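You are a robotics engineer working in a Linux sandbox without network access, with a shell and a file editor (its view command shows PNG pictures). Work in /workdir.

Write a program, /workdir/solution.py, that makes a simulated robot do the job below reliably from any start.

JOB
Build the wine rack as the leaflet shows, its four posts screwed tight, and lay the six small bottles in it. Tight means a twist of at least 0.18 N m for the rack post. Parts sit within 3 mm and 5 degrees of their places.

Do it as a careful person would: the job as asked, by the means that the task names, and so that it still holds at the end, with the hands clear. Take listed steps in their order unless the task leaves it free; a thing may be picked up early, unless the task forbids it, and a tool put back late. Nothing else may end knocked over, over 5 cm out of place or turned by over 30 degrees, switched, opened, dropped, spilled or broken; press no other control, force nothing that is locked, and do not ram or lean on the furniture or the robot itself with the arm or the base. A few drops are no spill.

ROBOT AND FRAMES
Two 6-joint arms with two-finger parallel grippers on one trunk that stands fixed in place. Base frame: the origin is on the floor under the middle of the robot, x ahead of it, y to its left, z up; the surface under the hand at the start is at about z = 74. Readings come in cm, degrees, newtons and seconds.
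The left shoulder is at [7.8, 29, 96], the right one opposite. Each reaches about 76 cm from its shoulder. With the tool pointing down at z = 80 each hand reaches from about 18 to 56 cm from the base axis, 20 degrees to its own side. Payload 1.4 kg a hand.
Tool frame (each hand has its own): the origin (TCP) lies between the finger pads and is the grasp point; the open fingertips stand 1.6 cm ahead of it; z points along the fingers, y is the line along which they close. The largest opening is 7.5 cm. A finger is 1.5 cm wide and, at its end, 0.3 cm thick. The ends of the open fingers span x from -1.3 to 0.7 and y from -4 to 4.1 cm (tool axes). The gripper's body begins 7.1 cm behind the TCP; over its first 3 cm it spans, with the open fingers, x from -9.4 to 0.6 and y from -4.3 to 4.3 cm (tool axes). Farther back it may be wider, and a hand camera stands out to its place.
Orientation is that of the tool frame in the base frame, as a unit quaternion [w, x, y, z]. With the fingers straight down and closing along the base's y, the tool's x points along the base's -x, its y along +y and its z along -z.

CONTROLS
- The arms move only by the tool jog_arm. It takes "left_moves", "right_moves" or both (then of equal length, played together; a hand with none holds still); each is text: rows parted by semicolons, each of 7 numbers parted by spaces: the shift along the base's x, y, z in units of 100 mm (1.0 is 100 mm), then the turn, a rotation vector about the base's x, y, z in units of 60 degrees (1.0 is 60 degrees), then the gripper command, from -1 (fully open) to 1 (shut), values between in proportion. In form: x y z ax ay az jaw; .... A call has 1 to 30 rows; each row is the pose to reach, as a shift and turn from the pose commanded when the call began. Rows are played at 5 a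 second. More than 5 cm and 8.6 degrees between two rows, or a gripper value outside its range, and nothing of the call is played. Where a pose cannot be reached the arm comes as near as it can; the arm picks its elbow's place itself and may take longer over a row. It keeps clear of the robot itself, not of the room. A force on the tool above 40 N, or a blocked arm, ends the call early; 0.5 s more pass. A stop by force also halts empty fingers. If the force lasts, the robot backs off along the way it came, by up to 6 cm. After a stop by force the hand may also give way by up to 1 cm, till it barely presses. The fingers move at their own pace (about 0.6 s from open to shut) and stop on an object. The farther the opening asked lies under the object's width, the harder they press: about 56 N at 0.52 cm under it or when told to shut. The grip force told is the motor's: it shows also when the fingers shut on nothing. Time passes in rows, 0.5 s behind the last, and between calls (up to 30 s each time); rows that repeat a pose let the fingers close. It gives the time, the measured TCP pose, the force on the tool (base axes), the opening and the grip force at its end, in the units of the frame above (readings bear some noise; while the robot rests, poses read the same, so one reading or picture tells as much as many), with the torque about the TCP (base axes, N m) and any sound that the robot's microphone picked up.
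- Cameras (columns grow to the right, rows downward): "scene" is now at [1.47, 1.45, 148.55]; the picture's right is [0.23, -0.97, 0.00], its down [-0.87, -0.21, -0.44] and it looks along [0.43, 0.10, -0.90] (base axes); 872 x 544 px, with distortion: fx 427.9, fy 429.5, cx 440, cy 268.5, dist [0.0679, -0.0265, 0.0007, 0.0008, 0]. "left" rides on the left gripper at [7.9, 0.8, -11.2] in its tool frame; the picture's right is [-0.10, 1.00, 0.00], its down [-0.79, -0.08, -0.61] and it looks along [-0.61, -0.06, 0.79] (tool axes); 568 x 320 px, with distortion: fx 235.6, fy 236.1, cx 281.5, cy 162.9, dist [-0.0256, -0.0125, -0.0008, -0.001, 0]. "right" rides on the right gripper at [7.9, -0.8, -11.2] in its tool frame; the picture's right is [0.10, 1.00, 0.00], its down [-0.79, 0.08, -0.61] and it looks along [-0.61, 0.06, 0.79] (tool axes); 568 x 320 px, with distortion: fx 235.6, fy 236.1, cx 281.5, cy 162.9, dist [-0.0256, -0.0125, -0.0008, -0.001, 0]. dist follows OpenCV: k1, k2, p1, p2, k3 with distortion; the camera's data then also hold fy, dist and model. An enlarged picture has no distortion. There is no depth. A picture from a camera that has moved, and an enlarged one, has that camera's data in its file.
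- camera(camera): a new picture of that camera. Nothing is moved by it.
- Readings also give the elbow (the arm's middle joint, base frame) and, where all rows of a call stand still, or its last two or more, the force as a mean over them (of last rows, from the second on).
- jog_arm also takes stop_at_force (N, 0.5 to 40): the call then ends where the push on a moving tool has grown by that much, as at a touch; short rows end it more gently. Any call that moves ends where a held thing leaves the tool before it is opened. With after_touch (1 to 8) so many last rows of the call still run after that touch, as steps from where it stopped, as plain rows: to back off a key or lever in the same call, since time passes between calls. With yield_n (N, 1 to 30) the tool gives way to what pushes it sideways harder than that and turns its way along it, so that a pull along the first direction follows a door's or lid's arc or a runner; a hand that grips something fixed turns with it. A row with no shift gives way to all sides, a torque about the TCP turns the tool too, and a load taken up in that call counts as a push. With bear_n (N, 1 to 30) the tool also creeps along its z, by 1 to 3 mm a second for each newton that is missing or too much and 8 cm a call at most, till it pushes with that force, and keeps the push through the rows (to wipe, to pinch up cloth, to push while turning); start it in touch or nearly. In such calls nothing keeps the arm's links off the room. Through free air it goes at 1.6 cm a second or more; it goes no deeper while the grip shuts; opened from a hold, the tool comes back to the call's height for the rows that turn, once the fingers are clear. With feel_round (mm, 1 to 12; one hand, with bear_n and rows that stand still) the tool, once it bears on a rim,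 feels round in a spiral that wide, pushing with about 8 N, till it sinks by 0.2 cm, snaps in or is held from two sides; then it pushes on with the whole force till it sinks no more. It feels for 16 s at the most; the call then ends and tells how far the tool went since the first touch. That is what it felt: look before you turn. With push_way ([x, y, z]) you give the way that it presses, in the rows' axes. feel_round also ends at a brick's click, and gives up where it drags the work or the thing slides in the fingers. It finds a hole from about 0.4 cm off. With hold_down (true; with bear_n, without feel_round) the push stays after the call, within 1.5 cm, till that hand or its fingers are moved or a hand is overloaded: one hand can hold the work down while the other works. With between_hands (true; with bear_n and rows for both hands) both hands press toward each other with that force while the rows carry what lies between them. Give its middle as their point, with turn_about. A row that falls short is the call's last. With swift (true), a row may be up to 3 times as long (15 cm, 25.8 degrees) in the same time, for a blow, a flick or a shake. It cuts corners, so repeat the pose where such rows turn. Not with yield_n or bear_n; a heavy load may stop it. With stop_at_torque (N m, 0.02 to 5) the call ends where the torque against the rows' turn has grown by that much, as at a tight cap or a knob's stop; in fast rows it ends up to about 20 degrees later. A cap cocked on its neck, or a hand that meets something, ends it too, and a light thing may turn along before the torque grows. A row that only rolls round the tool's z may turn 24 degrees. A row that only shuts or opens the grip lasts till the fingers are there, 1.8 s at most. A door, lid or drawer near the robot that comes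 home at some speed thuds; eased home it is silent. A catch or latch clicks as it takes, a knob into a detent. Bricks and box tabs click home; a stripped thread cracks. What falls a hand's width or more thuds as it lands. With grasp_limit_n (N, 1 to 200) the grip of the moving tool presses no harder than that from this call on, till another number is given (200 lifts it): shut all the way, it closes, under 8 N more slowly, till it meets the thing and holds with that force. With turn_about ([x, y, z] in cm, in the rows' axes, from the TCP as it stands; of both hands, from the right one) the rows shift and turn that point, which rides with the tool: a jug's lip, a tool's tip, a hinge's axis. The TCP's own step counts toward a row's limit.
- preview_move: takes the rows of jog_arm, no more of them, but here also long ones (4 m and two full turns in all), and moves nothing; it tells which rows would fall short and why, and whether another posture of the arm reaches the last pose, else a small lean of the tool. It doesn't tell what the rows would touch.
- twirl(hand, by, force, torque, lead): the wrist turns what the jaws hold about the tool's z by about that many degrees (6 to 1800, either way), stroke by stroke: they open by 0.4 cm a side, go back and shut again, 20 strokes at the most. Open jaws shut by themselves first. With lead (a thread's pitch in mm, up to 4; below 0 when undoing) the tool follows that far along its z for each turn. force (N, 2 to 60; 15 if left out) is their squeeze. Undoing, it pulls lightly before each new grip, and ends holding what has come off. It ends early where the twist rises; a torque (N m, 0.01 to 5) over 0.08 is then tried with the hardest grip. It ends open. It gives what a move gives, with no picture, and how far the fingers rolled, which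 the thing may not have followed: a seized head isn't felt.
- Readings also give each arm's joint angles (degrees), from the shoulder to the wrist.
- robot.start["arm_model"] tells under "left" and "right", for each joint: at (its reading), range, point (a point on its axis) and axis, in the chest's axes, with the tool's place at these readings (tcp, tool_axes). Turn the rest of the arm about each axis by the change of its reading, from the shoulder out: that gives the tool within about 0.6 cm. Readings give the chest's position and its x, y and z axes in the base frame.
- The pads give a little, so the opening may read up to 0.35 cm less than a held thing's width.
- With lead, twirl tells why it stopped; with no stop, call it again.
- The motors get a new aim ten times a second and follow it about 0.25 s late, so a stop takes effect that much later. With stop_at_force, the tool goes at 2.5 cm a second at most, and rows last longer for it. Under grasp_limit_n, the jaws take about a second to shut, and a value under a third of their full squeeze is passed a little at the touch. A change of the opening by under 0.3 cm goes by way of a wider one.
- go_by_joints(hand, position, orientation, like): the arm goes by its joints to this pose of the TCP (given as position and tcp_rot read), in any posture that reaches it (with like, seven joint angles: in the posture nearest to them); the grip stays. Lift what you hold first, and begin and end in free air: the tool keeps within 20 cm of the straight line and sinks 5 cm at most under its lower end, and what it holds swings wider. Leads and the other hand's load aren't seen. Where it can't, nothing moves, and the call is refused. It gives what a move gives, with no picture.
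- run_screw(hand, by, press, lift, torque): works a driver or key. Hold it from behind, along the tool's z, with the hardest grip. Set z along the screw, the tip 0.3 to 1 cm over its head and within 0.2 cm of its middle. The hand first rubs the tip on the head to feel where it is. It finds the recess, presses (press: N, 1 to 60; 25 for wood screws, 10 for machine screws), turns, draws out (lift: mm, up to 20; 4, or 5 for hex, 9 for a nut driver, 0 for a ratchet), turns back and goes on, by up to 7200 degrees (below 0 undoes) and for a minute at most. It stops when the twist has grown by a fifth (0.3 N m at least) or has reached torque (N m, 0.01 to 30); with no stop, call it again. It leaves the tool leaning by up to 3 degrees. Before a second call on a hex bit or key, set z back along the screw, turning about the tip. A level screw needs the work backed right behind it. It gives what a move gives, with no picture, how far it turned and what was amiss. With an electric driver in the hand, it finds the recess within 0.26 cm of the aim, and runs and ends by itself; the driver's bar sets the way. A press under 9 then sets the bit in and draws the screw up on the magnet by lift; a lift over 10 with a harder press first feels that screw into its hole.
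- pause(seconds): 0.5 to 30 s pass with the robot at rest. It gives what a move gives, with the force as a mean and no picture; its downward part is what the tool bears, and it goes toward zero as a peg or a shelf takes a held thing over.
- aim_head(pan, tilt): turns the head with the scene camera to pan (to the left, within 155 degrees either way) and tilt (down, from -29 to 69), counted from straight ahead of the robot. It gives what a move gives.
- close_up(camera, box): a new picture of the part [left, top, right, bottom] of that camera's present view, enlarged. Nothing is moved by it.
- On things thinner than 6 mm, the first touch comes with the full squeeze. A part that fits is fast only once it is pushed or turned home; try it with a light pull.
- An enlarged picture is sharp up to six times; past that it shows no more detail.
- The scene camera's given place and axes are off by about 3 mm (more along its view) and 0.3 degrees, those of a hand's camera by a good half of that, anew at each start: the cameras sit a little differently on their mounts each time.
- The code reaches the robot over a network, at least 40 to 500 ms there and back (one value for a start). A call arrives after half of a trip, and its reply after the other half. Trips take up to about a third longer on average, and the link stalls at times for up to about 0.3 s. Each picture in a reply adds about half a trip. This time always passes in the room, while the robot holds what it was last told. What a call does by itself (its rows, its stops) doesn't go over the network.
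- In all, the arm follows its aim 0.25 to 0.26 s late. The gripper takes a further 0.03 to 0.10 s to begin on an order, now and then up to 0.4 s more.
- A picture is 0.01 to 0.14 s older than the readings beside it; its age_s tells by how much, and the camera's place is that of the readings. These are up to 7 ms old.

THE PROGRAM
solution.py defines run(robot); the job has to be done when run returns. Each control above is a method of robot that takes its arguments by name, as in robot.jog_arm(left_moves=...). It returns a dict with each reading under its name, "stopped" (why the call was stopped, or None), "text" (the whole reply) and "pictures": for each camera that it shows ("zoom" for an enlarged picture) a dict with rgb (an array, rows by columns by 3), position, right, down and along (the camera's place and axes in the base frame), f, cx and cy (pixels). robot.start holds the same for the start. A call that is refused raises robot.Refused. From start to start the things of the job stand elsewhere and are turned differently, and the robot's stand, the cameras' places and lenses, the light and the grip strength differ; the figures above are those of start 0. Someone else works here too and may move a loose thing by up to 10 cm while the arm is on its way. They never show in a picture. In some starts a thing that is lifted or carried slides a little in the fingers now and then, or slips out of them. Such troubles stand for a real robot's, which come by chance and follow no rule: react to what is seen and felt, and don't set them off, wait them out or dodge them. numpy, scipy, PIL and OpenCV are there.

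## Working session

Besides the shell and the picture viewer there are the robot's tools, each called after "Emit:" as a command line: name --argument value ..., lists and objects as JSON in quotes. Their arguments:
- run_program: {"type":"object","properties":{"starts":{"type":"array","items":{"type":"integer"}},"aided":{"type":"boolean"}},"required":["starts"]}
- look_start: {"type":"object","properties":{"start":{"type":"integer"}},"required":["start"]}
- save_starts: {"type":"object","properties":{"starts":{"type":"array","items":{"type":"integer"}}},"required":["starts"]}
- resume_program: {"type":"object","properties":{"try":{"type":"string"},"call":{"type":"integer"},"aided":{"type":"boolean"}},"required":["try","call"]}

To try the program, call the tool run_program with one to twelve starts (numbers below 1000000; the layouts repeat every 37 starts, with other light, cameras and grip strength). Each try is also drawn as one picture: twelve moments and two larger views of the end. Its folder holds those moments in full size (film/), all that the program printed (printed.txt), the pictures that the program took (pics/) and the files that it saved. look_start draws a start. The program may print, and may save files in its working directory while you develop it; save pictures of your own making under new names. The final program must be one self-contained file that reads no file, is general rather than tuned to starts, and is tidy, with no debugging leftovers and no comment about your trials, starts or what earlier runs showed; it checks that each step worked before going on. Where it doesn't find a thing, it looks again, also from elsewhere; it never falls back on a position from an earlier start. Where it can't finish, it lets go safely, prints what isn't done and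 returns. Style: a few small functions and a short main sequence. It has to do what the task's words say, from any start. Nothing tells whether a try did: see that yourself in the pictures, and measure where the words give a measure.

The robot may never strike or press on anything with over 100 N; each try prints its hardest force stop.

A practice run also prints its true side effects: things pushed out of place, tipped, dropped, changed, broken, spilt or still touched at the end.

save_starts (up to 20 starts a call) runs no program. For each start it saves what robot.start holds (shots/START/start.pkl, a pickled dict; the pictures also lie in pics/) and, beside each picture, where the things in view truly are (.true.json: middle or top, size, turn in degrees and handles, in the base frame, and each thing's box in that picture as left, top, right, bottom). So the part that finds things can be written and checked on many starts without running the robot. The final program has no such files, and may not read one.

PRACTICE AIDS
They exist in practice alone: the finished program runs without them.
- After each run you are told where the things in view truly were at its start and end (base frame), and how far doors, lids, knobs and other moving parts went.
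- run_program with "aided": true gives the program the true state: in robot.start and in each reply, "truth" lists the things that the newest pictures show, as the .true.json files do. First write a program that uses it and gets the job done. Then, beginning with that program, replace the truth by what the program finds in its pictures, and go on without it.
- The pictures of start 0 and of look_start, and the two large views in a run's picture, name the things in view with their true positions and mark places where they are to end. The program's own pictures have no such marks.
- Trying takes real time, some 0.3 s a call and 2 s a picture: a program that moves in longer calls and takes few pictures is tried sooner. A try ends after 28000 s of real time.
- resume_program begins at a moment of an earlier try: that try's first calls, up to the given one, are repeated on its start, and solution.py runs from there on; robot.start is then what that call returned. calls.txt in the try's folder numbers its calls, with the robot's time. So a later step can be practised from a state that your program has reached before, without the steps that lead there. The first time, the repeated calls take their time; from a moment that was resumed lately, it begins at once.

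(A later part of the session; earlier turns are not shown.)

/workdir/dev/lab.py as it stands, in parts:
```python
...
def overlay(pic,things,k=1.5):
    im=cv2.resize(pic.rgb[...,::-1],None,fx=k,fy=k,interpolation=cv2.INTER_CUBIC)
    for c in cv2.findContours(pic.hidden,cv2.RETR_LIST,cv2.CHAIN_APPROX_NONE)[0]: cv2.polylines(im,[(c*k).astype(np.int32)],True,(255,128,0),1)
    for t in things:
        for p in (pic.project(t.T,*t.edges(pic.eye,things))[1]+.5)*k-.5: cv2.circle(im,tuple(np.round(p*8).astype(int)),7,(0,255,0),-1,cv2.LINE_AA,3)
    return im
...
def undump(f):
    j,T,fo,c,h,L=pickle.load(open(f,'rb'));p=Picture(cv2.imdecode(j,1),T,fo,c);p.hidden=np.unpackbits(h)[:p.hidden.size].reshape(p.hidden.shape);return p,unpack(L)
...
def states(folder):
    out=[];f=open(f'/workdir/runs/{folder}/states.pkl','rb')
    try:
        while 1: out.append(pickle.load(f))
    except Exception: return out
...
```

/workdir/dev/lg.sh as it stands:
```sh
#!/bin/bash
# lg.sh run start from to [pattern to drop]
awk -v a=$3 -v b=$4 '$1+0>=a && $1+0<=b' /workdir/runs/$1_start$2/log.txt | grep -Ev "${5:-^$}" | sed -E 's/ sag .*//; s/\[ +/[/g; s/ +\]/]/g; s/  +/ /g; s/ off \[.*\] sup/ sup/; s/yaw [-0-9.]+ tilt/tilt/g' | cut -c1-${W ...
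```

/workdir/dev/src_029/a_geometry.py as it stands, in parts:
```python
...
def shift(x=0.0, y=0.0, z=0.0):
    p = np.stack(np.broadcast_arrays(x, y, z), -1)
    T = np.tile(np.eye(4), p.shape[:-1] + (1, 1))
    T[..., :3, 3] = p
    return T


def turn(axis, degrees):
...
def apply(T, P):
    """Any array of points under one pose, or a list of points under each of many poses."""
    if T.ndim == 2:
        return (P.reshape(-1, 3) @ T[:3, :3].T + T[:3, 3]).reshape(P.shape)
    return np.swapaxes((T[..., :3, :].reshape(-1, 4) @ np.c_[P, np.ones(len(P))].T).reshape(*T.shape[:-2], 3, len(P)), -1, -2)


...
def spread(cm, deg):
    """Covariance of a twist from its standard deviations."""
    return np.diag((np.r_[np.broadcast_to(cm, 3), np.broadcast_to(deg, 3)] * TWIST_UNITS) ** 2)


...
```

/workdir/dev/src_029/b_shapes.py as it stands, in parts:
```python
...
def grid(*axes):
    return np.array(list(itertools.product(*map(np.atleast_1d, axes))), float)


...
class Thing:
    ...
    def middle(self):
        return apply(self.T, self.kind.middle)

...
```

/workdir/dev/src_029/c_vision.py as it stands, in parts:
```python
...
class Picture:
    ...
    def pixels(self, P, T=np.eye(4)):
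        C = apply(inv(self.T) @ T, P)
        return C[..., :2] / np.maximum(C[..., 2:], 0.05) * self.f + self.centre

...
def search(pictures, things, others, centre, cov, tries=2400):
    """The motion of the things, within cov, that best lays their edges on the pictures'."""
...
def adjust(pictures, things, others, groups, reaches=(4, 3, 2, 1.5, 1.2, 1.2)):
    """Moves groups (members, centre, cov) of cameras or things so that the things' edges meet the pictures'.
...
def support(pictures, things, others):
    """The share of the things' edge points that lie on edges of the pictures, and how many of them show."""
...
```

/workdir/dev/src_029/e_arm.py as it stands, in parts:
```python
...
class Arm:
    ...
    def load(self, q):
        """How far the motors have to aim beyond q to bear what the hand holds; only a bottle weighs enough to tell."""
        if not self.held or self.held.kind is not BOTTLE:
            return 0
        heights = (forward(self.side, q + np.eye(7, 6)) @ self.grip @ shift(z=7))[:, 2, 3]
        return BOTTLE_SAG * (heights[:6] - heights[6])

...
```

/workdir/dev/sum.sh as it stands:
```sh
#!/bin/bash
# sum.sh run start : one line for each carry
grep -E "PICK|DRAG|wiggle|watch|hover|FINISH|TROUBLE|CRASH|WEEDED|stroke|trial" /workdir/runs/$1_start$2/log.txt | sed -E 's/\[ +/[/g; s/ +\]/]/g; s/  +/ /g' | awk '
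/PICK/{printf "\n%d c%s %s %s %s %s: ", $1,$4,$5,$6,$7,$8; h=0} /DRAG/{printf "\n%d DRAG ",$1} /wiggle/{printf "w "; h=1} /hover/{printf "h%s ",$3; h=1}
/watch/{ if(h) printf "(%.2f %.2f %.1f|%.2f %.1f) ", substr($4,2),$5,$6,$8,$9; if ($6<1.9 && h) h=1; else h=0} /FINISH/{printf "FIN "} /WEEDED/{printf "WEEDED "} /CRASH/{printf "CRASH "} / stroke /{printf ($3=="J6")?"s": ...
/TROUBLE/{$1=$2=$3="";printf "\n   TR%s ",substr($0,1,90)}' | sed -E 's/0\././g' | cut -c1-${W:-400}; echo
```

```bash
cd /workdir/dev; cat show.py; W=1500 python3 show.py 029:34 1; python3 - <<'EOF'
import json,glob
for f in glob.glob('/workdir/shots/34/pics/*scene.true.json')+glob.glob('/workdir/shots/34/*scene.true.json'):
    j=json.load(open(f))
    L=j if isinstance(j,list) else j.get('things',j)
    for t in L: print({k:t[k] for k in t if k in('name','centre','middle','yaw','tilt')})
EOF
```

```text
"""show.py run n n ... : overlays of dumped pictures into t.png"""
import sys,os;os.chdir('/workdir/dev')
from lab import *
ims=[];run=None
for a in sys.argv[1:]:
    if not a.isdigit(): run=glob.glob('/workdir/runs/'+a.replace(':','_start'))[0];continue
    p,th=undump(glob.glob(f'{run}/d/{int(a):03d}_*')[0]);w=int(os.environ.get('W',780));im=overlay(p,th if not os.environ.get('RAW') else [],w/p.size[0])
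    cv2.putText(im,f'{run[14:]} {a}',(6,18),0,.55,(0,255,255),2);ims.append(im)
n=max(1,1600//w);h=max(i.shape[0] for i in ims);ims=[cv2.copyMakeBorder(i,0,h-i.shape[0],0,w-i.shape[1],0) for i in ims]
n=min(n,len(ims));ims+=[0*ims[0]]*(-len(ims)%n)
cv2.imwrite('t.png',np.vstack([np.hstack(ims[i:i+n]) for i in range(0,len(ims),n)]))
{'name': 'slate base', 'centre': [45.4, 7.1, 76.1], 'yaw': 175.0, 'tilt': 0}
{'name': 'neck rail', 'centre': [45.0, 23.5, 76.6], 'yaw': 0.0, 'tilt': 0}
{'name': 'bottle rail', 'centre': [49.5, 27.3, 76.2], 'yaw': -1.0, 'tilt': 0}
{'name': 'cross tie', 'centre': [37.8, 49.9, 74.6], 'yaw': 7.0, 'tilt': 0}
{'name': 'small merlot bottle', 'centre': [43.6, 41.9, 84.0], 'yaw': 109.0, 'tilt': 0}
{'name': 'small merlot bottle', 'centre': [57.6, 53.2, 83.2], 'yaw': 165.0, 'tilt': 0}
{'name': 'small merlot bottle', 'centre': [60.5, 39.0, 84.0], 'yaw': 81.0, 'tilt': 0}
{'name': 'neck rail', 'centre': [46.0, -19.3, 76.6], 'yaw': 0.0, 'tilt': 0}
{'name': 'bottle rail', 'centre': [46.0, -24.5, 76.2], 'yaw': 0.0, 'tilt': 0}
{'name': 'cross tie', 'centre': [49.0, -12.2, 74.6], 'yaw': -10.0, 'tilt': 0}
{'name': 'small merlot bottle', 'centre': [32.4, -12.6, 83.2], 'yaw': -178.0, 'tilt': 0}
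{'name': 'small merlot bottle', 'centre': [62.1, -35.3, 84.0], 'yaw': -52.0, 'tilt': 0}
{'name': 'small merlot bottle', 'centre': [36.9, -39.3, 84.0], 'yaw': -110.0, 'tilt': 0}
{'name': 'rack post', 'centre': [57.3, 45.1, 79.8], 'yaw': 153.0, 'tilt': 0}
{'name': 'rack post', 'centre': [50.0, 37.4, 79.8], 'yaw': 21.0, 'tilt': 0}
{'name': 'rack post', 'centre': [43.1, -6.6, 79.0], 'yaw': 79.0, 'tilt': 0}
```

View /workdir/dev/t.png

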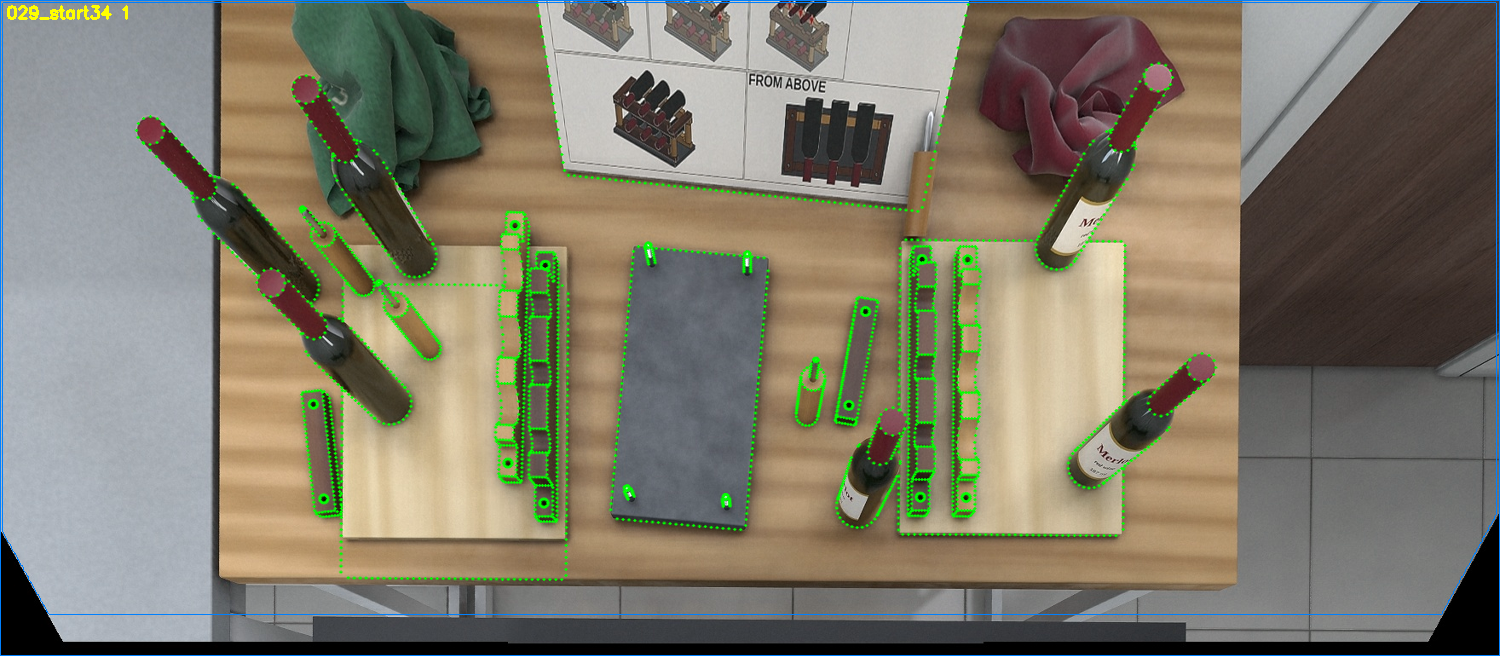

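```bash
cd /workdir/dev; RAW=1 W=780 python3 show.py 029:34 12 38 40 44; cp t.png t1.png; python3 - <<'EOF'
import cv2
im=cv2.imread('/workdir/shots/34/pics/000_scene.png');print(im.shape)
EOF
ls ../runs/029_start34/ ../runs/029_start34/film | head -40
```

```text
(544, 872, 3)
../runs/029_start34/:
calls.txt
d
film
film.png
log.txt
pics
printed.txt
solution.py
states.pkl

../runs/029_start34/film:
00_0s.png
01_65s.png
02_109s.png
03_196s.png
04_331s.png
05_521s.png
06_716s.png
07_987s.png
08_1226s.png
09_1513s.png
10_1775s.png
11_2145s.png
```

View /workdir/dev/t1.png

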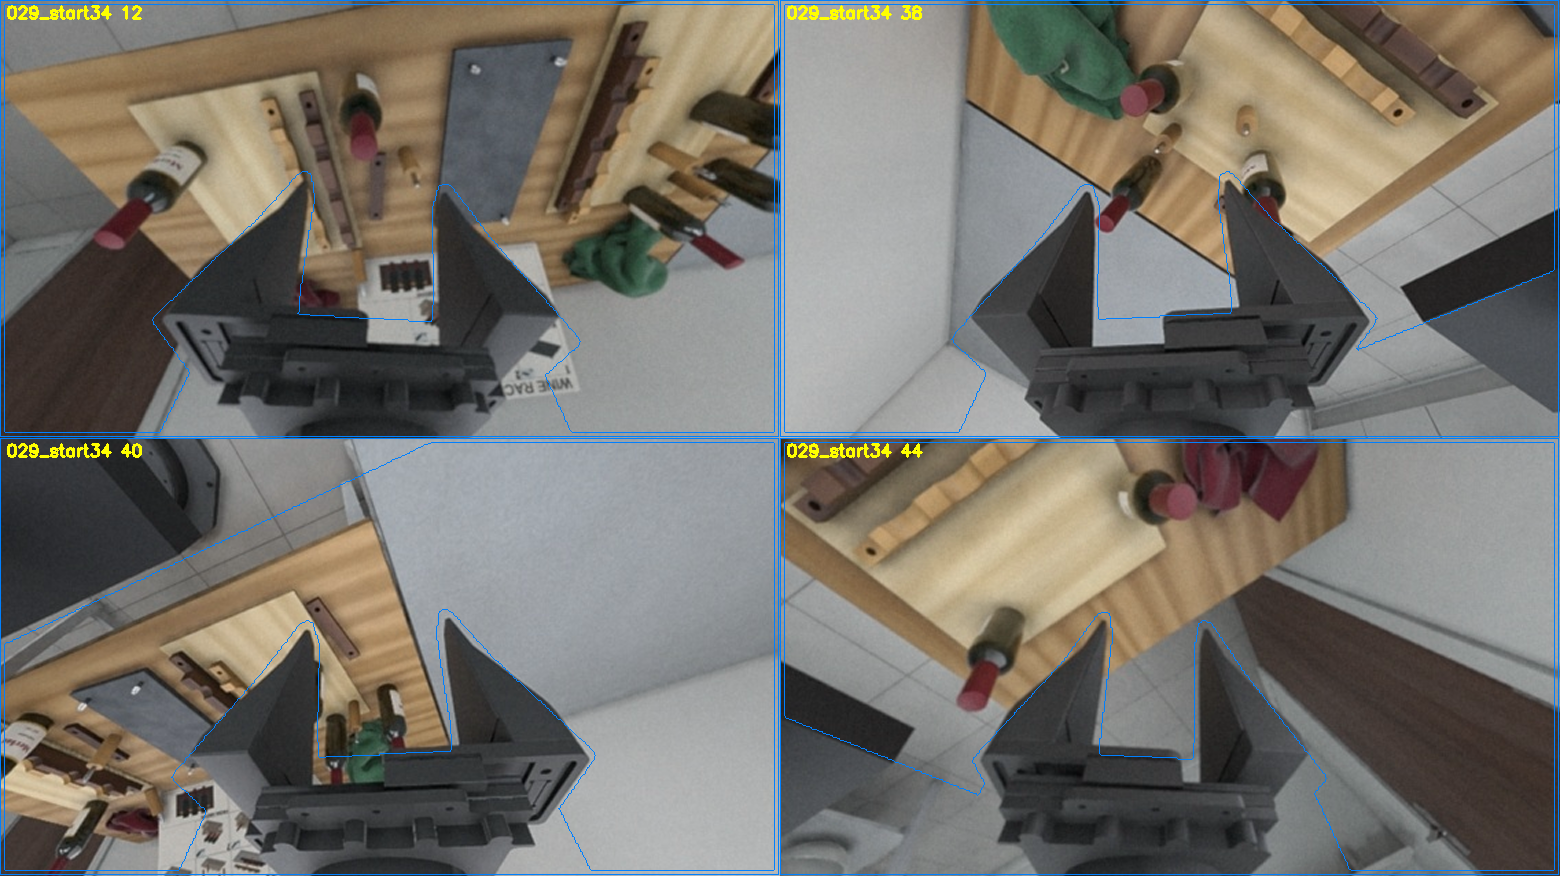

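```bash
cd /workdir/dev; cat > t43.py <<'EOF'
from lab import *
view,th=undump(glob.glob('/workdir/runs/029_start34/d/001_*')[0])
p12,_=undump(glob.glob('/workdir/runs/029_start34/d/012_*')[0]);p40,_=undump(glob.glob('/workdir/runs/029_start34/d/040_*')[0])
L=[t for t in th if t.kind is LEAFLET][0];print(L.T, apply(L.T,grid((-14.85,14.85),(-21,21),0)))
best=[]
for yaw in (-40,-20,0,20):
  for tilt in (10,20,30,45):
    t=Thing(POST,shift(64.5,-18.3,74+1.3*np.sin(np.radians(tilt)))@turn('z',yaw)@turn('y',tilt))
    t.T=search([view],[t],[],t.T[:3,3],spread([1,1,.05],[5,5,.1]))@t.T
    adjust([view],[t],[],[([t],t.T[:3,3],spread([1,1,.05],[5,5,.1]))])
    best.append((support([view],[t],[])[0],t))
best.sort(key=lambda b:-b[0])
for s,t in best[:6]: print(round(s,2),t.T[:3,3],t.T[:3,2],np.degrees(np.arccos(t.T[2,2])).round(0),support([p12,p40],[t],[]))
t=best[0][1]
ims=[]
for p,k in((view,3),(p12,4),(p40,4)):
  for things in ([],[t,L]):
    im=overlay(p,things,k);u=(p.pixels(t.middle[None])[0]*k).astype(int);im=cv2.copyMakeBorder(im,300,300,300,300,0)
    ims.append(im[u[1]+20:u[1]+580,u[0]+175:u[0]+425])
cv2.imwrite('t.png',np.hstack(ims))
EOF
python3 t43.py
```

```text
[[ 0.47  0.11 -0.88 76.63]
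 [-0.04  0.99  0.1   0.19]
 [ 0.88 -0.01  0.47 86.99]
 [ 0.    0.    0.    1.  ]] [[ 67.32 -20.02  74.08]
 [ 71.93  21.73  73.74]
 [ 81.32 -21.35 100.24]
 [ 85.93  20.39  99.91]]
0.91 [ 63.58 -19.05  74.9 ] [ 0.77 -0.01  0.64] 50.0 (np.float64(0.6114285714285714), 175)
0.86 [ 63.67 -19.07  74.91] [0.72 0.01 0.7 ] 46.0 (np.float64(0.48044692737430167), 179)
0.85 [ 63.97 -19.16  74.57] [0.71 0.02 0.7 ] 45.0 (np.float64(0.5730337078651685), 178)
0.85 [ 63.58 -19.01  75.  ] [ 0.72 -0.    0.69] 46.0 (np.float64(0.45454545454545453), 176)
0.84 [ 63.86 -19.12  74.71] [0.72 0.01 0.7 ] 46.0 (np.float64(0.5706214689265536), 177)
0.83 [ 64.06 -19.19  74.48] [0.7  0.02 0.71] 45.0 (np.float64(0.5674157303370787), 178)
```

View /workdir/dev/t.png

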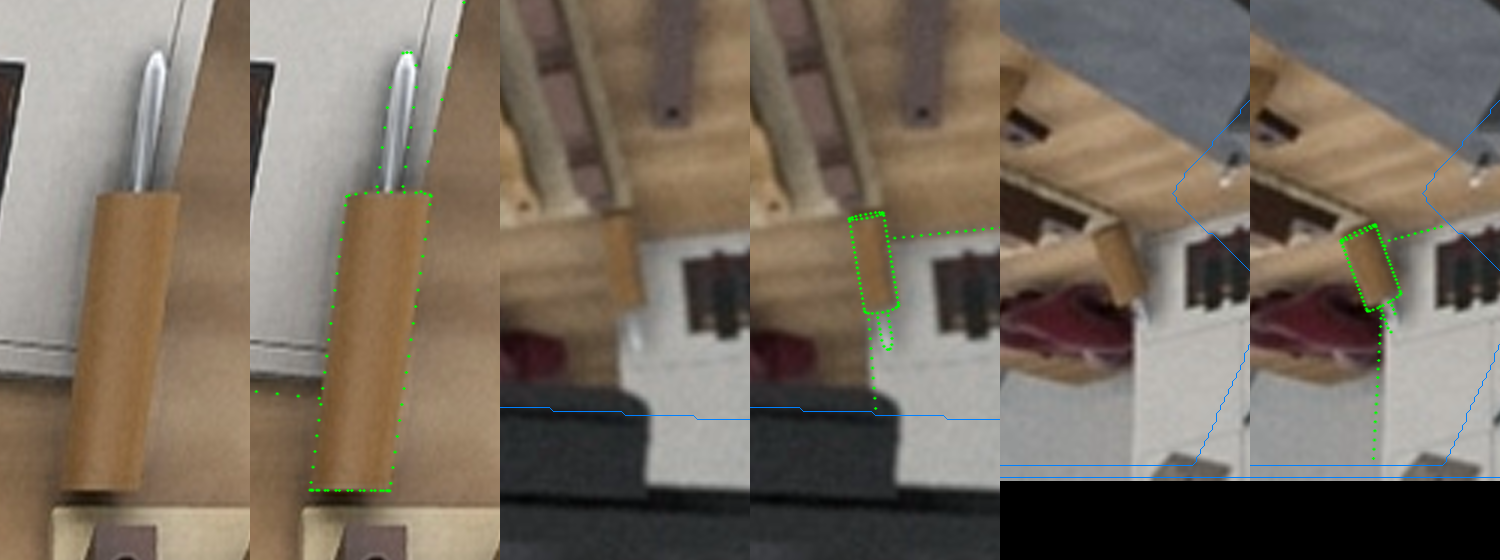

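```bash
cd /workdir/dev; W=160 ./sum.sh 029 112 | tail -28; grep -n "PICK.*cross tie" ../runs/029_start112/log.txt | head -3 | cut -c1-200
```

```text
1165 c513 l bottle(45,44,84.0) g4 cost: h7 (.14 .04 -.0|.05 .1) FIN 
1223 c546 r bottle(50,-36,84.0) g4 cost: h7 (-.12 .10 .1|.10 .3) FIN 
1302 c584 r bottle(23,-25,84.0) g4 cost: h7 (.11 .19 .0|.19 .1) (.77 -.21 .7|-.21 .9) h7 (.02 -.13 .1|-.13 .1) FIN 
1376 c629 r bottle rail(32,-47,75.4) g7: h11 (.09 .04 2.0|.05 1.9) FIN 
1446 c671 l neck rail(35,24,76.6) g0: h7 (-.14 .05 2.2|.01 2.1) FIN 
1522 c711 r cross tie(39,-24,75.4) g0: h15 (.03 -.01 .4|-.01 .6) (-.01 .04 -.3|.04 -.2) FIN 
1606 c759 l cross tie(21,51,75.2) g0: 
   TR   768 the cross tie is not where it was WEEDED 
   TR   787 no way to move a cross tie WEEDED 
1839 c831 r cross tie(16,-42,74.6) g28: 
   TR   846 the fingers did not close on it 
1895 c856 r cross tie(16,-42,74.6) g28: 
   TR   870 the fingers did not close on it 
1938 c880 r cross tie(16,-42,74.6) g28: 
   TR   894 the fingers did not close on it 
1982 c904 r cross tie(16,-42,74.6) g26: 
   TR   913 the cross tie is not where it was 
2014 c920 r cross tie(16,-42,74.6) g28: 
   TR   935 the fingers did not close on it 
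2059 c945 r cross tie(16,-42,74.6) g26: 
   TR   954 the cross tie is not where it was 
2092 c961 r cross tie(16,-42,74.6) g26: 
   TR   970 the cross tie is not where it was 
2121 c977 r cross tie(16,-42,74.6) g28: 
   TR   991 the fingers did not close on it 
2164 c1001 r cross tie(16,-42,74.6) g28: 
   TR   1015 the fingers did not close on it 

837: 1522.8 PICK call 711 r cross tie(39,-24,75.4) g0 cost 1.8 -> [ 33.98 -11.13  85.7 ] FINAL [] true-model [-0.23  0.02  0.  ] yaw 180.0 tilt 0
898: 1606.7 PICK call 759 l cross tie(21,51,75.2) g0 cost 1.4 -> [34.46 15.79 85.7 ] FINAL [] true-model [-0.13  0.08  0.03] yaw -85.0 tilt 5
1001: 1839.2 PICK call 831 r cross tie(16,-42,74.6) g28 cost 13.8 -> [49.35  1.93 74.  ]  [] true-model [17.57 31.22 11.8 ] yaw 179.0 tilt 0
```

```bash
cd /workdir/dev; W=160 ./sum.sh 029 125 | head -30; W=260 ./sum.sh 029 137 | head -50
```

```text
149 DRAG 
149 c47 l neck rail(31,0,76.3) g0: 
216 DRAG 
   TR   86 the right arm was stopped: stopped in row 24 (right hand): the held thing left the t 
262 DRAG 
303 DRAG 
337 DRAG 
372 c142 r bottle rail(35,-39,76.2) g0: h11 (.11 -.06 1.8|.01 1.7) (.10 -.06 -.1|.03 -.1) FIN 
425 c183 r neck rail(35,-34,76.6) g0: h11 (.08 -.25 2.7|-.09 2.5) h15 (.23 -.20 2.6|-.06 2.6) h11 (.10 -.06 2.0|.08 1.7) FIN 
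520 c261 r post(26,-46,79.8) g0 cost: h7 (.13 .11 1.0|.11 1.0) (.15 .04 3.0|.08 3.0) h11 (-.07 .03 .4|.05 .4) ssssssSFIN 
696 c350 l post(48,40,79.1) g0 cost: WEEDED 
   TR   357 something has been moved 
856 c401 l post(48,40,79.0) g0 cost: h7 (-.13 .13 1.1|.10 1.1) (-.24 -.00 3.1|.07 3.1) h11 (.21 .04 1.1|.03 1.1) (-.13 -.24 3.1|-.19 3.1) h11 (.06 -.05 1.1|-.05
1181 c615 r post(39,-63,75.3) g22 cost: WEEDED 
   TR   622 something has been moved 
1349 c665 r bottle rail(35,14,76.2) g0: 
1408 c690 l post(34,18,76.1) g11 cost: 
1460 c714 r post(38,-7,8.5) g0 cost: h7 (-.07 -.10 .7|-.18 .7) (-.02 .03 .4|.04 .4) ssssssSFIN 
   TR   797 no way to move a post 
   TR   805 no way to move a post 
   TR   811 no way to move a post 
   TR   817 no way to move a post 
   TR   823 no way to move a post 
   TR   829 no way to move a post 
   TR   835 no way to move a post 
   TR   841 no way to move a post 
   TR   847 no way to move a post 
   TR   853 no way to move a post 
   TR   859 no way to move a post 

145 c46 r bottle rail(32,-34,76.2) g0: h15 (-.12 .02 2.2|-.10 2.4) h7 (-.00 .16 2.1|.12 2.1) w (.01 .13 1.3|.09 .0) w (.03 .14 1.3|.10 -.0) (-.03 .14 4.9|.02 4.7) h11 (-.01 .03 1.8|.08 1.8) (.06 -.03 -.1|.03 -.1) FIN 
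253 c131 r neck rail(35,-24,76.7) g0: h11 (-.13 -.07 1.9|-.02 2.1) (-.05 .08 -.1|-.04 -.0) FIN 
306 c172 l post(19,9,79.0) g2 cost: 
363 c197 l post(24,9,79.1) g0 cost: h11 (-.00 .10 1.1|.05 1.1) (-.11 -.11 3.1|-.11 3.1) h7 (-.03 -.09 .5|-.13 .5) sssssssSFIN 
544 c293 r post(20,-11,79.0) g1 cost: 
600 c318 r post(23,-7,79.0) g0 cost: h7 (.11 -.00 .6|-.03 .6) ssssssSFIN 
769 c395 l post(50,49,75.3) g15 cost: 
   TR   405 the post is not where it was WEEDED 
938 c449 l post(50,49,75.2) g17 cost: 
   TR   457 the post is not where it was 
977 c465 l post(50,49,75.2) g14 cost: 
   TR   472 the post is not where it was 
1011 c480 r post(58,-36,75.3) g17 cost: 
1063 c503 r post(42,-35,75.9) g11 cost: 
1101 c525 r post(39,-16,8.6) g0 cost: h11 (.01 .01 .4|.03 .4) ssssssSFIN 
1265 c602 l post(50,49,75.2) g15 cost: WEEDED 
   TR   610 something has been moved 
1398 c646 l post(47,51,75.3) g22 cost: 
1449 c676 l post(55,47,75.2) g8 cost: 
1495 c702 l post(51,45,79.0) g0 cost: h11 (.13 .09 .9|.00 .9) (.02 .07 3.2|.12 3.2) h7 (-.05 .06 .3|.05 .3) sssssssSFIN 
1697 c813 l bottle(38,47,83.2) g4 cost: h7 (-.20 .16 -.0|.16 .0) (-.25 .08 1.9|.08 2.0) h11 (.00 -.24 .0|-.24 .1) (-.01 -.24 1.9|-.24 2.0) h7 (-.11 .20 -.0|.20 .0) (-.31 .10 2.0|.10 2.1) h11 (.03 -.15 .1|-.15 .0) FIN 
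1792 c888 r bottle(27,-44,84.0) g2 cost: h7 (.09 .28 -.0|.28 -.0) (.09 .18 2.6|.18 2.4) h7 (-.00 -.14 -.1|-.14 -.1) FIN 
1867 c935 l bottle(39,39,84.0) g2 cost: h11 (-.18 .12 -.1|.12 .0) FIN 
1934 c974 l bottle rail(35,24,76.2) g9: h15 (.01 -.18 2.8|.14 2.9) h15 (.06 -.19 2.7|.08 2.7) FIN 
2015 c1039 l neck rail(35,18,76.6) g0: h15 (-.06 -.03 2.5|.10 2.7) FIN 
2077 c1086 l cross tie(43,29,75.4) g0: h7 (.08 .05 .7|.05 .8) (.08 .04 .1|.04 .1) FIN 
2124 c1123 r cross tie(50,-11,74.6) g12: h11 (.00 -.03 .5|-.03 .5) 
   TR   1166 the cross tie does not sit in its place FIN 
   TR   1177 no way to move a cross tie 
   TR   1185 no way to move a cross tie 
   TR   1191 no way to move a cross tie 
   TR   1197 no way to move a cross tie 
   TR   1203 no way to move a cross tie 
   TR   1209 no way to move a cross tie 
   TR   1215 no way to move a cross tie 
   TR   1221 no way to move a cross tie 
   TR   1227 no way to move a cross tie 
   TR   1233 no way to move a cross tie 
```

```bash
cd /workdir/dev; ./lg.sh 029 112 1606 1660 | head -34
```

```text
 1606.7 move r 8 [33.87 -11.13 94.56] err [-0.07 -0.08 0.03 0.03 0.14 0.] dq [-0.1 -0.15 0.15 0.09 -0.1 -0.1]
 1606.7 look r 398 ok moved [0.04 0.07 -0.13 0.21 0.09 -0.06] sup 0.79 1286
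 1606.7 track 399 base(34,2,76.1) 12 [0.01 -0.05 -0. -0. 0. 0.12] 0.81 956
 1606.7 views [0.01 0.02 -0.04 -0.01 0.12 -0.05 0.02 0.02 -0.08 -0.04 0.06 -0.11]
 1606.7 track 400 401 cross tie(34,-11,86.3) 1 [-0.07 0.03 -0.03 -0.08 0.42 -0.] 0.96 213
 1606.7 FINISH cross tie(34,-11,86.3) miss [-0. -0. 0. -0. -0. 0.] true-model [-0.23 0.2 0.1] tilt 0 | base true-model [-0.15 0.2 -0.] tilt 0
 1606.7 PICK call 759 l cross tie(21,51,75.2) g0 cost 1.4 -> [34.46 15.79 85.7] FINAL [] true-model [-0.13 0.08 0.03] tilt 5
 1621.6 move r 1 [-10.72 -56.4 105.31] err [-0.07 -0.57 0.29 -0.25 -0.2 -0.25] dq [0.32 1.29 -2.18 0.8 -0.16 0.62]
 1626.1 move l 1 [21.32 51. 95.49] err [0.15 -0.35 0.2 -0.5 0.23 -0.08] dq [0.55 -0.08 -0.24 0.85 -0.06 0.47]
 1626.1 look l 402 ok moved [0.24 -0.11 -0.13 -0.51 -0.87 0.66] sup 0.84 337
 1626.1 track 403 cross tie(21,51,75.2) 1 [0.01 0.04 0.02 0.08 0.07 0.61] 0.98 144
 1630.0 move l 1 [21.07 51.01 83.21] err [-0.1 -0.37 -0.1 -0.18 -0.4 -0.4] dq [-0.05 -0.51 1.05 -0.52 -0.41 -0.48]
 1633.8 look l 404 FAILED moved [0. 0. 0. 0. 0. 0.] sup 0.23 287
 1633.8 look l 405 FAILED moved [-0.01 -0.02 -0.04 -0.09 0.04 0.] sup 0.23 287
 1633.8 track 406 cross tie(21,51,75.2) 1 [0. 0. 0. 0. 0. 0.] 0.32 144
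 1633.8 TROUBLE call 768 the cross tie is not where it was
 1633.8 SURVEY call 768
 1640.1 move l 1 [-10.71 55.29 105.24] err [-0.07 0.08 0.11 0.52 0.18 0.3] dq [-0.1 -0.21 0.01 -0.33 -0.1 0.23]
 1640.1 track 407 base(34,2,76.1) 13 [0.12 0.13 -0. 0. 0. 0.08] 0.83 1354
 1640.1 track 408 board(35,-29,74.4) 1 [-0.01 0. 0. -0. -0. 0.02] 0.64 129
 1640.1 track 409 board(36,35,74.4) 1 [-0.02 -0.54 0. 0. -0. -0.06] 0.71 117
 1640.1 WEEDED ['cross tie(21,51,75.2)']
 1640.1 find 410 1.0s ['bottle(65,-22,76.5) 0.73', 'bottle(29,41,84.0) 0.75', 'bottle(37,61,76.5) 0.78'] lacking ['cross tie']
 1654.7 move l 1 [31.81 11.5 103.54] err [-0.27 -0.21 -0.05 0.04 1.1 0.14] dq [0.3 0.58 -0.5 0.88 -0.45 0.51]
 1654.7 look l 411 ok moved [-0.16 0.12 -0.03 0.29 0.04 0.04] sup 0.84 1430
 1654.7 find 412 0.6s [] lacking ['cross tie']
```

```bash
cd /workdir/dev; ./lg.sh 029 137 2140 2200 "move" | head -40
```

```text
 2149.8 track 623 cross tie(50,-11,74.6) 1 [0. 0.04 -0.04 -0. 0.05 -0.38] 0.98 120
 2153.0 track 625 cross tie(50,-11,74.5) 1 [0. -0. -0.05 0.07 0.51 0.08] 1.00 114
 2155.5 track 627 cross tie(50,-11,74.5) 1 [0. -0.01 0.01 -0.01 -0.01 0.07] 0.99 121
 2163.0 shut 2.3
 2165.4 track 628 cross tie(50,-11,79.0) 1 [-0.14 0.06 0.02 0.27 0.8 0.63] 0.98 57
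 2165.4 picked 2.3 grip [-0.1 -0.14 0.06 0.8 0. -0.63]
 2171.3 track 630 base(37,-3,76.1) 13 [-0.01 -0.01 0. -0. -0. 0.27] 0.81 656
 2171.3 views [-0.02 0.03 -0.15 0.24 -0.27 0.08 -0.01 -0.02 -0.01 0.04 0.03 0.03]
 2171.3 track 631 632 cross tie(37,-16,91.3) 1 [0.07 0.12 -0.21 0.94 -1.24 -0.16] 0.95 147
 2171.3 watch miss [0.04 -0.14 4.95 0.18 -0.14 4.96] true-model [0.41 0.09 0.14] tilt 1 | base true-model [0.4 0.07 -0.] tilt 0
 2174.9 track 634 base(37,-3,76.1) 13 [-0.01 -0.07 -0. -0. -0. 0.05] 0.77 686
 2174.9 views [-0.02 0.05 -0.11 0.11 -0.21 0.03 -0.04 -0.02 0.04 0.05 0.04 -0.03]
 2174.9 track 635 636 cross tie(36,-16,90.6) 1 [-0.17 -0.04 0.18 -0.86 0.65 0.04] 0.96 158
 2174.9 watch miss [0.03 -0.69 4.47 0.07 -0.7 4.08] true-model [0.54 0.19 -0.08] tilt 2 | base true-model [0.41 0.14 -0.] tilt 0
 2186.4 hover 11 [0.03 0.1 1.96 0.02 0.1 2.]
 2187.9 track 638 base(37,-3,76.1) 13 [0. -0. 0. -0. 0. -0.09] 0.79 575
 2187.9 views [0. 0.01 -0.07 0.24 -0.13 0.05 -0.03 -0.01 0.02 0.04 0.04 -0.19]
 2187.9 track 639 640 cross tie(37,-16,86.8) 1 [0.06 -0.04 0.04 0.12 -0.04 -0.19] 0.93 154
 2187.9 watch miss [0. -0.03 0.48 -0.06 -0.03 0.49] true-model [0.51 0.21 -0.09] tilt 1 | base true-model [0.41 0.14 -0.] tilt 0
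 2195.2 track 642 base(37,-3,76.1) 13 [-0.01 -0.03 0. 0. -0. 0.2] 0.75 802
 2195.2 views [-0.01 0.05 -0.13 0.15 -0.25 0.08 -0. 0. 0.01 0.03 0.04 -0.02]
 2195.2 track 643 644 cross tie(37,-16,86.7) 1 [-0.14 0.06 0.36 0.08 0.95 0.17] 0.96 223
 2195.2 TROUBLE call 1166 the cross tie does not sit in its place
 2195.2 FINISH cross tie(37,-16,86.7) miss [-0.1 -0.17 0.45 -0.09 -0.17 0.27] true-model [0.61 0.18 -0.26] tilt 0 | base true-model [0.42 0.17 -0.] tilt 0
 2195.2 SURVEY call 1166
```

```bash
cd /workdir/dev; grep -E " find |WEEDED|SURVEY|TROUBLE" ../runs/029_start125/log.txt | grep -v "\[\] lacking" | sed -E "s/'(bottle|neck rail|bottle rail|cross tie|board|leaflet|base)\([^']*',? ?//g" | cut -c1-200 | head -60; grep "PICK.*post" ../runs/027_start88/log.txt | cut -c1-100; W=1500 python3 show.py 029:125 1
```

```text
   17.3  find 1 4.9s ['post(26,-46,79.8) 0.98', 'post(48,40,79.0) 0.97', 'post(33,17,76.1) 0.94'] lacking ['post']
  149.3  find 43 0.8s ['post(43,43,75.3) 0.62'] lacking []
  257.1 TROUBLE call 86 the right arm was stopped: stopped in row 24 (right hand): the held thing left the tool; the commanded pose is now the measured one
  718.8  WEEDED ['post(43,43,75.3)']
  718.8 TROUBLE call 357 something has been moved
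  718.8 SURVEY call 357
  727.6  find 208 2.2s ['post(34,18,76.1) 0.98', 'post(48,40,79.0) 0.97'] lacking ['post']
  856.0  find 237 0.5s ['post(39,-63,75.3) 0.76'] lacking []
 1209.6  WEEDED ['post(39,-63,75.3)']
 1209.6 TROUBLE call 622 something has been moved
 1209.6 SURVEY call 622
 1217.1  find 342 3.0s ['post(34,18,76.1) 0.97'] lacking ['post']
 1349.9  find 373 0.2s ['post(50,7,76.1) 0.30'] lacking []
 1349.9  find 376 0.2s ['post(40,-64,75.3) 0.86'] lacking []
 1349.9  find 377 0.2s ['post(17,-50,75.3) 0.74'] lacking []
 1648.7 TROUBLE call 797 no way to move a post
 1648.7 SURVEY call 797
 1660.7  find 436 2.1s [] lacking ['bottle', 'post']
 1660.7 TROUBLE call 805 no way to move a post
 1660.7 SURVEY call 805
 1660.7  find 440 2.9s [] lacking ['bottle', 'post']
 1660.7 TROUBLE call 811 no way to move a post
 1660.7 SURVEY call 811
 1660.7  find 444 2.8s [] lacking ['bottle', 'post']
 1660.7 TROUBLE call 817 no way to move a post
 1660.7 SURVEY call 817
 1660.7  find 448 2.8s [] lacking ['bottle', 'post']
 1660.7 TROUBLE call 823 no way to move a post
 1660.7 SURVEY call 823
 1660.7  find 452 2.2s [] lacking ['bottle', 'post']
 1660.7 TROUBLE call 829 no way to move a post
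 1660.7 SURVEY call 829
 1660.7  find 456 2.5s [] lacking ['bottle', 'post']
 1660.7 TROUBLE call 835 no way to move a post
 1660.7 SURVEY call 835
 1660.7  find 460 3.1s [] lacking ['bottle', 'post']
 1660.7 TROUBLE call 841 no way to move a post
 1660.7 SURVEY call 841
 1660.7  find 464 3.1s [] lacking ['bottle', 'post']
 1660.7 TROUBLE call 847 no way to move a post
 1660.7 SURVEY call 847
 1660.7  find 468 2.9s [] lacking ['bottle', 'post']
 1660.7 TROUBLE call 853 no way to move a post
 1660.7 SURVEY call 853
 1660.7  find 472 2.4s [] lacking ['bottle', 'post']
 1660.7 TROUBLE call 859 no way to move a post
  356.0 PICK call 216 r post(27,-45,79.8) g0 cost 1.4 -> [ 39.91 -25.82  77.08] FINAL [] true-model 
  521.3 PICK call 302 l post(49,40,79.0) g0 cost 1.5 -> [32.79  2.54 77.14] FINAL [] true-model [-0.
  709.3 PICK call 398 r post(19,-62,79.0) g0 cost 1.4 -> [43.9   0.8  77.25] FINAL [] true-model [20
  929.7 PICK call 506 l post(34,18,76.1) g11 cost 12.3 -> [ 37.25 -14.05  75.5 ]  [] true-model [-0.
  982.9 PICK call 534 r post(38,-15,80.6) g0 cost 2.3 -> [ 28.79 -24.19  76.97] FINAL [] true-model 
```

View /workdir/dev/t.png

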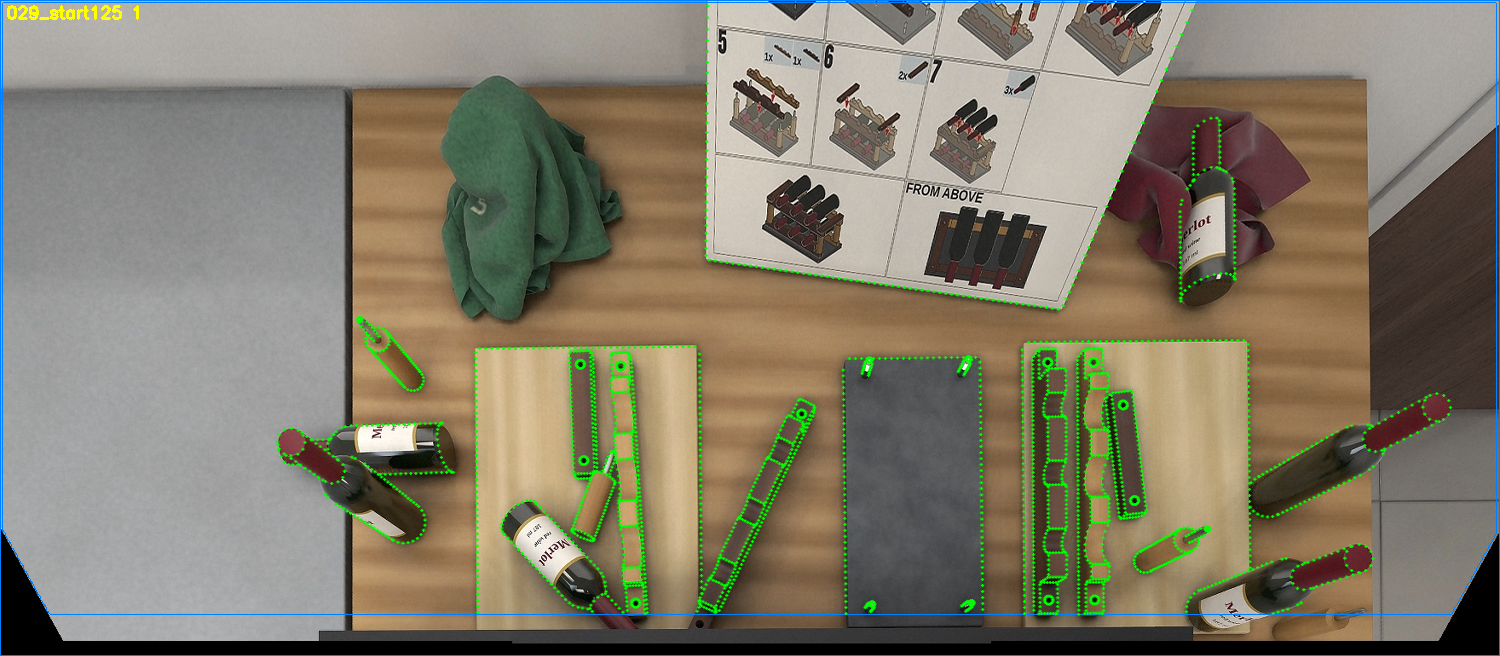

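```bash
cd /workdir/dev; cat bot.sh; W=200 ./sum.sh 029 111 | tail -18; python3 - <<'EOF'
from lab import *
last={}
for t,s,now in states('029_start111'):
    for r in now.get('truth',[]):
        if r['name'].startswith('small') and r['centre'][2]<80 and 35<r['centre'][0]<46 and abs(r['centre'][1])<12:
            k=round((r['centre'][1]-2.2)/7.5);v=(r['centre'],r['yaw'],r['tilt'])
            if k not in last or norm(np.subtract(last[k][0],v[0]))>.15: print(t,k,v);last[k]=v
EOF
```

```text
#!/bin/bash
# bot.sh run start kind: each watch and finish of one kind: estimated miss, and true-model relative to the base's
python3 - "$@" <<'P'
import sys,re,numpy as np
np.set_printoptions(precision=2,suppress=True)
run,start,kind=sys.argv[1:4];on=False
def arr(s): return np.array(s.split(),float)
def f(a): return ' '.join(f'{v:.2f}'.replace('0.','.') for v in a)
for l in open(f'/workdir/runs/{run}_start{start}/log.txt'):
    if 'PICK' in l:
        on=f' {kind}(' in l and 'FINAL' in l
        if on: print('\n'+' '.join(l.split()[:1]+l.split()[3:7]),end=': ')
    elif on and ('watch' in l or 'FINISH' in l):
        a=[arr(x) for x in re.findall(r'\[([-0-9. e]+)\]',l)]
        if len(a)==3 and (a[0][2]<1 or 'FINISH' in l): print('FIN' if 'FINISH' in l else '',f'({f(a[0][:3])}|{f(a[0][5:])} T {f(a[1]-a[2])})',end='')
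    elif on and 'TROUBLE' in l: print(' TR',' '.join(l.split()[4:9]),end='')
print()
P
763 c391 l post(26,16,79.0) g0 cost: h7 (-.12 .11 1.1|.13 1.1) (-.01 .04 3.0|.04 3.0) h15 (.05 -.04 .5|-.04 .5) sssssssFIN 
945 c483 l bottle(21,57,83.2) g4 cost: h11 (.08 -.02 .1|-.01 -.0) FIN 
1004 c521 l bottle(35,55,83.2) g2 cost: h7 (.01 -.08 -.1|-.08 -.0) FIN 
1058 c556 l bottle(47,56,83.2) g4 cost: h11 (-.14 .19 .2|.20 -.0) (.13 -.06 2.2|-.06 2.4) h7 (-.05 -.04 .1|-.04 -.1) FIN 
1132 c607 r bottle rail(35,-23,76.2) g8: h7 (.08 .05 2.2|.02 2.2) FIN 
1200 c647 r neck rail(35,-18,76.7) g0: h7 (.03 -.03 2.5|-.07 2.3) FIN 
1251 c684 l cross tie(43,40,75.4) g1: h15 (-.04 -.04 .7|-.04 .7) (-.03 .01 .1|.00 .0) FIN 
1324 c731 r cross tie(47,-32,75.4) g0: h7 (.02 .02 .5|.02 .5) FIN 
1383 c767 r bottle(32,-29,84.0) g4 cost: h7 (.06 -.06 -.0|-.06 .1) FIN 
1440 c804 r bottle(24,-7,83.2) g4 cost: h7 (-.13 -.02 -.0|-.01 .1) FIN 
1497 c838 r bottle(67,-42,76.5) g11 cost: 
1552 c864 l bottle(24,1,76.3) g4 cost: 
   TR   878 the left arm was stopped: stopped in row 9 (left hand): the held thing left the too 
1602 c886 l bottle(30,1,76.5) g17 cost: 
1659 c913 l bottle(30,30,77.2) g4 cost: 
   TR   927 the left arm was stopped: stopped in row 8 (left hand): the held thing left the too 
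1691 c936 l bottle(32,30,77.3) g4 cost: h7 (.10 -.07 .1|-.07 .1) FIN 

996.7 0 ([41.1, 2.1, 79.6], -86.0, 91)
1001.5 0 ([41.1, 2.3, 79.5], -85.0, 90)
1051.6 1 ([40.5, 9.7, 79.5], 88.0, 90)
1111.8 -1 ([41.8, -5.2, 79.6], 94.0, 90)
1124.0 -1 ([41.6, -5.3, 79.5], 94.0, 90)
1637.0 0 ([41.4, 2.3, 79.5], -85.0, 90)
1647.8 -1 ([43.1, -5.1, 79.5], 95.0, 90)
```

```bash
cd /workdir/dev; ./lg.sh 029 111 1552 1660 " track |views" | cut -c1-150 | head -60
```

```text
 1552.5 move r 8 [25.52 -9.93 83.] err [0.56 0.42 0.58 0.94 -1.27 0.64] dq [-0.13 -0.57 -0.81 0.12 -0.15 -0.82]
 1552.5 look r 473 ok moved [-0.02 0.05 -0.03 0.22 0.2 -0.01] sup 0.74 549
 1552.5 PICK call 864 l bottle(24,1,76.3) g4 cost 3.9 -> [49.72 10.8 88.1] FINAL [] true-model [0.01 -0.73 0.03] tilt 91
 1565.5 move r 8 [-9.8 -55.68 104.97] err [-0.15 -0.75 -0.32 -0.58 0.34 -0.07] dq [0.51 0.71 -0. -1.37 0.1 0.57]
 1574.9 move l 1 [24.37 2.09 94.79] err [-0.07 -0.52 0.35 -0.5 -0.65 -0.19] dq [0.82 -0.08 -0.53 -0.35 0.41 0.54]
 1574.9 look l 475 ok moved [-0.14 0.02 -0.03 0.33 0.03 0.09] sup 0.82 645
 1578.3 move l 1 [24.33 2.74 82.1] err [-0.46 0.29 -0.31 0.71 0.52 -0.22] dq [0.31 0.04 0.58 0.23 0.1 0.07]
 1578.3 look l 477 ok moved [-0.17 0. -0.04 0.12 -0.07 -0.17] sup 0.81 479
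 1580.8 move l 4 [24.44 0.9 79.31] err [-0.03 0.13 -0.22 0.43 -0.14 0.21] dq [0.13 0.26 0.2 -0.25 0.48 0.17]
 1580.8 look l 479 ok moved [0.18 0.16 -0.11 0.07 0.07 0.11] sup 0.79 420
 1582.9 move l 2 [24.5 0.19 78.43] err [-0.04 -0.01 -0.09 0.13 0.06 -0.05] dq [0.07 0.21 -0.08 0. 0.03 0.01]
 1584.5 move l 3 [24.57 -1.09 76.07] err [-0.01 0.03 0.01 0.09 0.15 -0.03] dq [-0.06 0.01 -0.13 0.3 -0.1 -0.05]
 1586.6 shut 4.75
 1589.8 >> 878 jog_arm ['stopped in row 9 (left hand): the held thing left the tool; the commanded pose is now the measured one']
 1589.8 TROUBLE call 878 the left arm was stopped: stopped in row 9 (left hand): the held thing left the tool; the commanded pose is now the measured 
 1589.8 SURVEY call 878
 1602.4 move l 6 [-13.36 55.17 105.69] err [-0.15 -0.09 0.02 0.2 0.38 -1.36] dq [-0.21 -0.34 0.37 -0.41 -0.2 -1.57]
 1602.4 find 484 0.2s ['bottle(30,1,76.5) 0.84'] lacking []
 1602.4 PICK call 886 l bottle(30,1,76.5) g17 cost 17.6 -> [28.9 20.77 77.3] [] true-model [0.16 -0.41 -0.1] tilt 91
 1618.1 move l 1 [25.74 6.81 95.41] err [0.05 -0.2 0.84 -1.37 -0.78 -1.44] dq [0.17 -1.92 0.27 -0.58 -0.16 -1.43]
 1618.1 look l 485 ok moved [-0.24 -0.06 -0.07 0.28 0.16 -0.14] sup 0.78 1074
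 1622.5 move l 4 [25.52 7.24 82.34] err [-0.15 0.16 -0.13 0.28 0.66 -0.29] dq [-0.11 -0.05 0.22 0.23 -0.56 -0.32]
 1622.5 look l 487 ok moved [0.03 0.09 -0.08 0.01 -0.12 -0.03] sup 0.79 658
 1625.2 move l 4 [27.19 7.03 79.63] err [-0.14 -0.12 -0.06 0.35 0.18 -0.63] dq [0.35 0.22 -0.16 0.19 -0.06 -0.31]
 1625.2 look l 489 ok moved [-0.08 -0.08 -0.07 0.16 -0.12 -0.42] sup 0.82 551
 1627.7 move l 2 [27.9 7.1 78.62] err [-0.02 -0.08 0.03 0.07 -0.05 -0.33] dq [0.14 -0.02 -0.02 -0.02 0.02 -0.23]
 1629.3 move l 3 [29.13 7.57 76.31] err [-0.21 0.34 0.14 0.73 0.19 -0.03] dq [0.11 -0.43 0.32 0.83 0.23 0.01]
 1630.4 move l 1 [29.19 7.46 76.29] err [-0.14 0.22 0.11 0.88 0.28 -0.4] dq [0.11 -0.23 0.02 0.93 0.13 -0.39]
 1631.6 move l 1 [29.16 7.44 76.26] err [-0.17 0.21 0.09 0.73 0.36 -0.26] dq [0.11 -0.23 0.02 0.93 0.03 -0.19]
 1632.8 move l 1 [29.16 7.44 76.23] err [-0.17 0.2 0.06 0.98 0.52 -0.26] dq [0.11 -0.03 -0.28 1.33 0.03 -0.19]
 1634.4 shut 2.46
 1637.0 move l 8 [28.84 7.25 81.56] err [-0.6 -0. -1.49 -0.21 3.25 -0.47] dq [-0.4 1.88 0.23 -0.61 -3. -0.1]
 1638.5 move l 2 [28.89 7.15 82.14] err [-0.56 -0.1 -0.92 -0.34 2.71 -0.57] dq [-0.2 0.98 0.03 0.09 -2.6 -0.1]
 1638.5 picked 2.44 grip [-0.01 0. -0.21 -0.11 -0.16 -0.]
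 1647.8 move l 8 [29.63 37.02 81.99] err [0.73 0.25 -0.15 0.17 -1.84 0.57] dq [-0.39 0.33 0.13 -2.31 -0.03 0.19]
 1647.8 look l 493 ok moved [-0.13 0.03 0.14 -0.04 -0.2 0.04] sup 0.87 190
 1650.8 move l 4 [29.74 36.79 79.47] err [0.84 0.01 0.33 -0.59 -1.93 0.4] dq [-0.33 -0.55 -0.5 -0.8 -0.8 0.08]
 1652.2 move l 2 [29.72 36.85 78.14] err [0.82 0.08 0.2 -0.21 -1.78 0.31] dq [-0.23 -0.23 -0.41 -1.1 -0.4 0.08]
 1653.9 move l 4 [29.68 37.04 77.1] err [0.78 0.26 0.31 0.61 -1.89 0.22] dq [-0.13 -0.54 -0.15 -1.25 0.4 0.08]
 1659.1 move l 8 [30.01 36.8 84.28] err [0.51 -0.12 0.17 -0.01 -0.91 -0.4] dq [0.31 -0.06 -0.37 -0.47 -0.11 -0.09]
 1659.1 look l 496 ok moved [-0.08 0.05 -0.02 -0.24 -0.11 0.34] sup 0.74 289
 1659.1 PICK call 913 l bottle(30,30,77.2) g4 cost 3.5 -> [49.7 10.8 88.1] FINAL [] true-model [0.31 -0.63 -0.06] tilt 91
```

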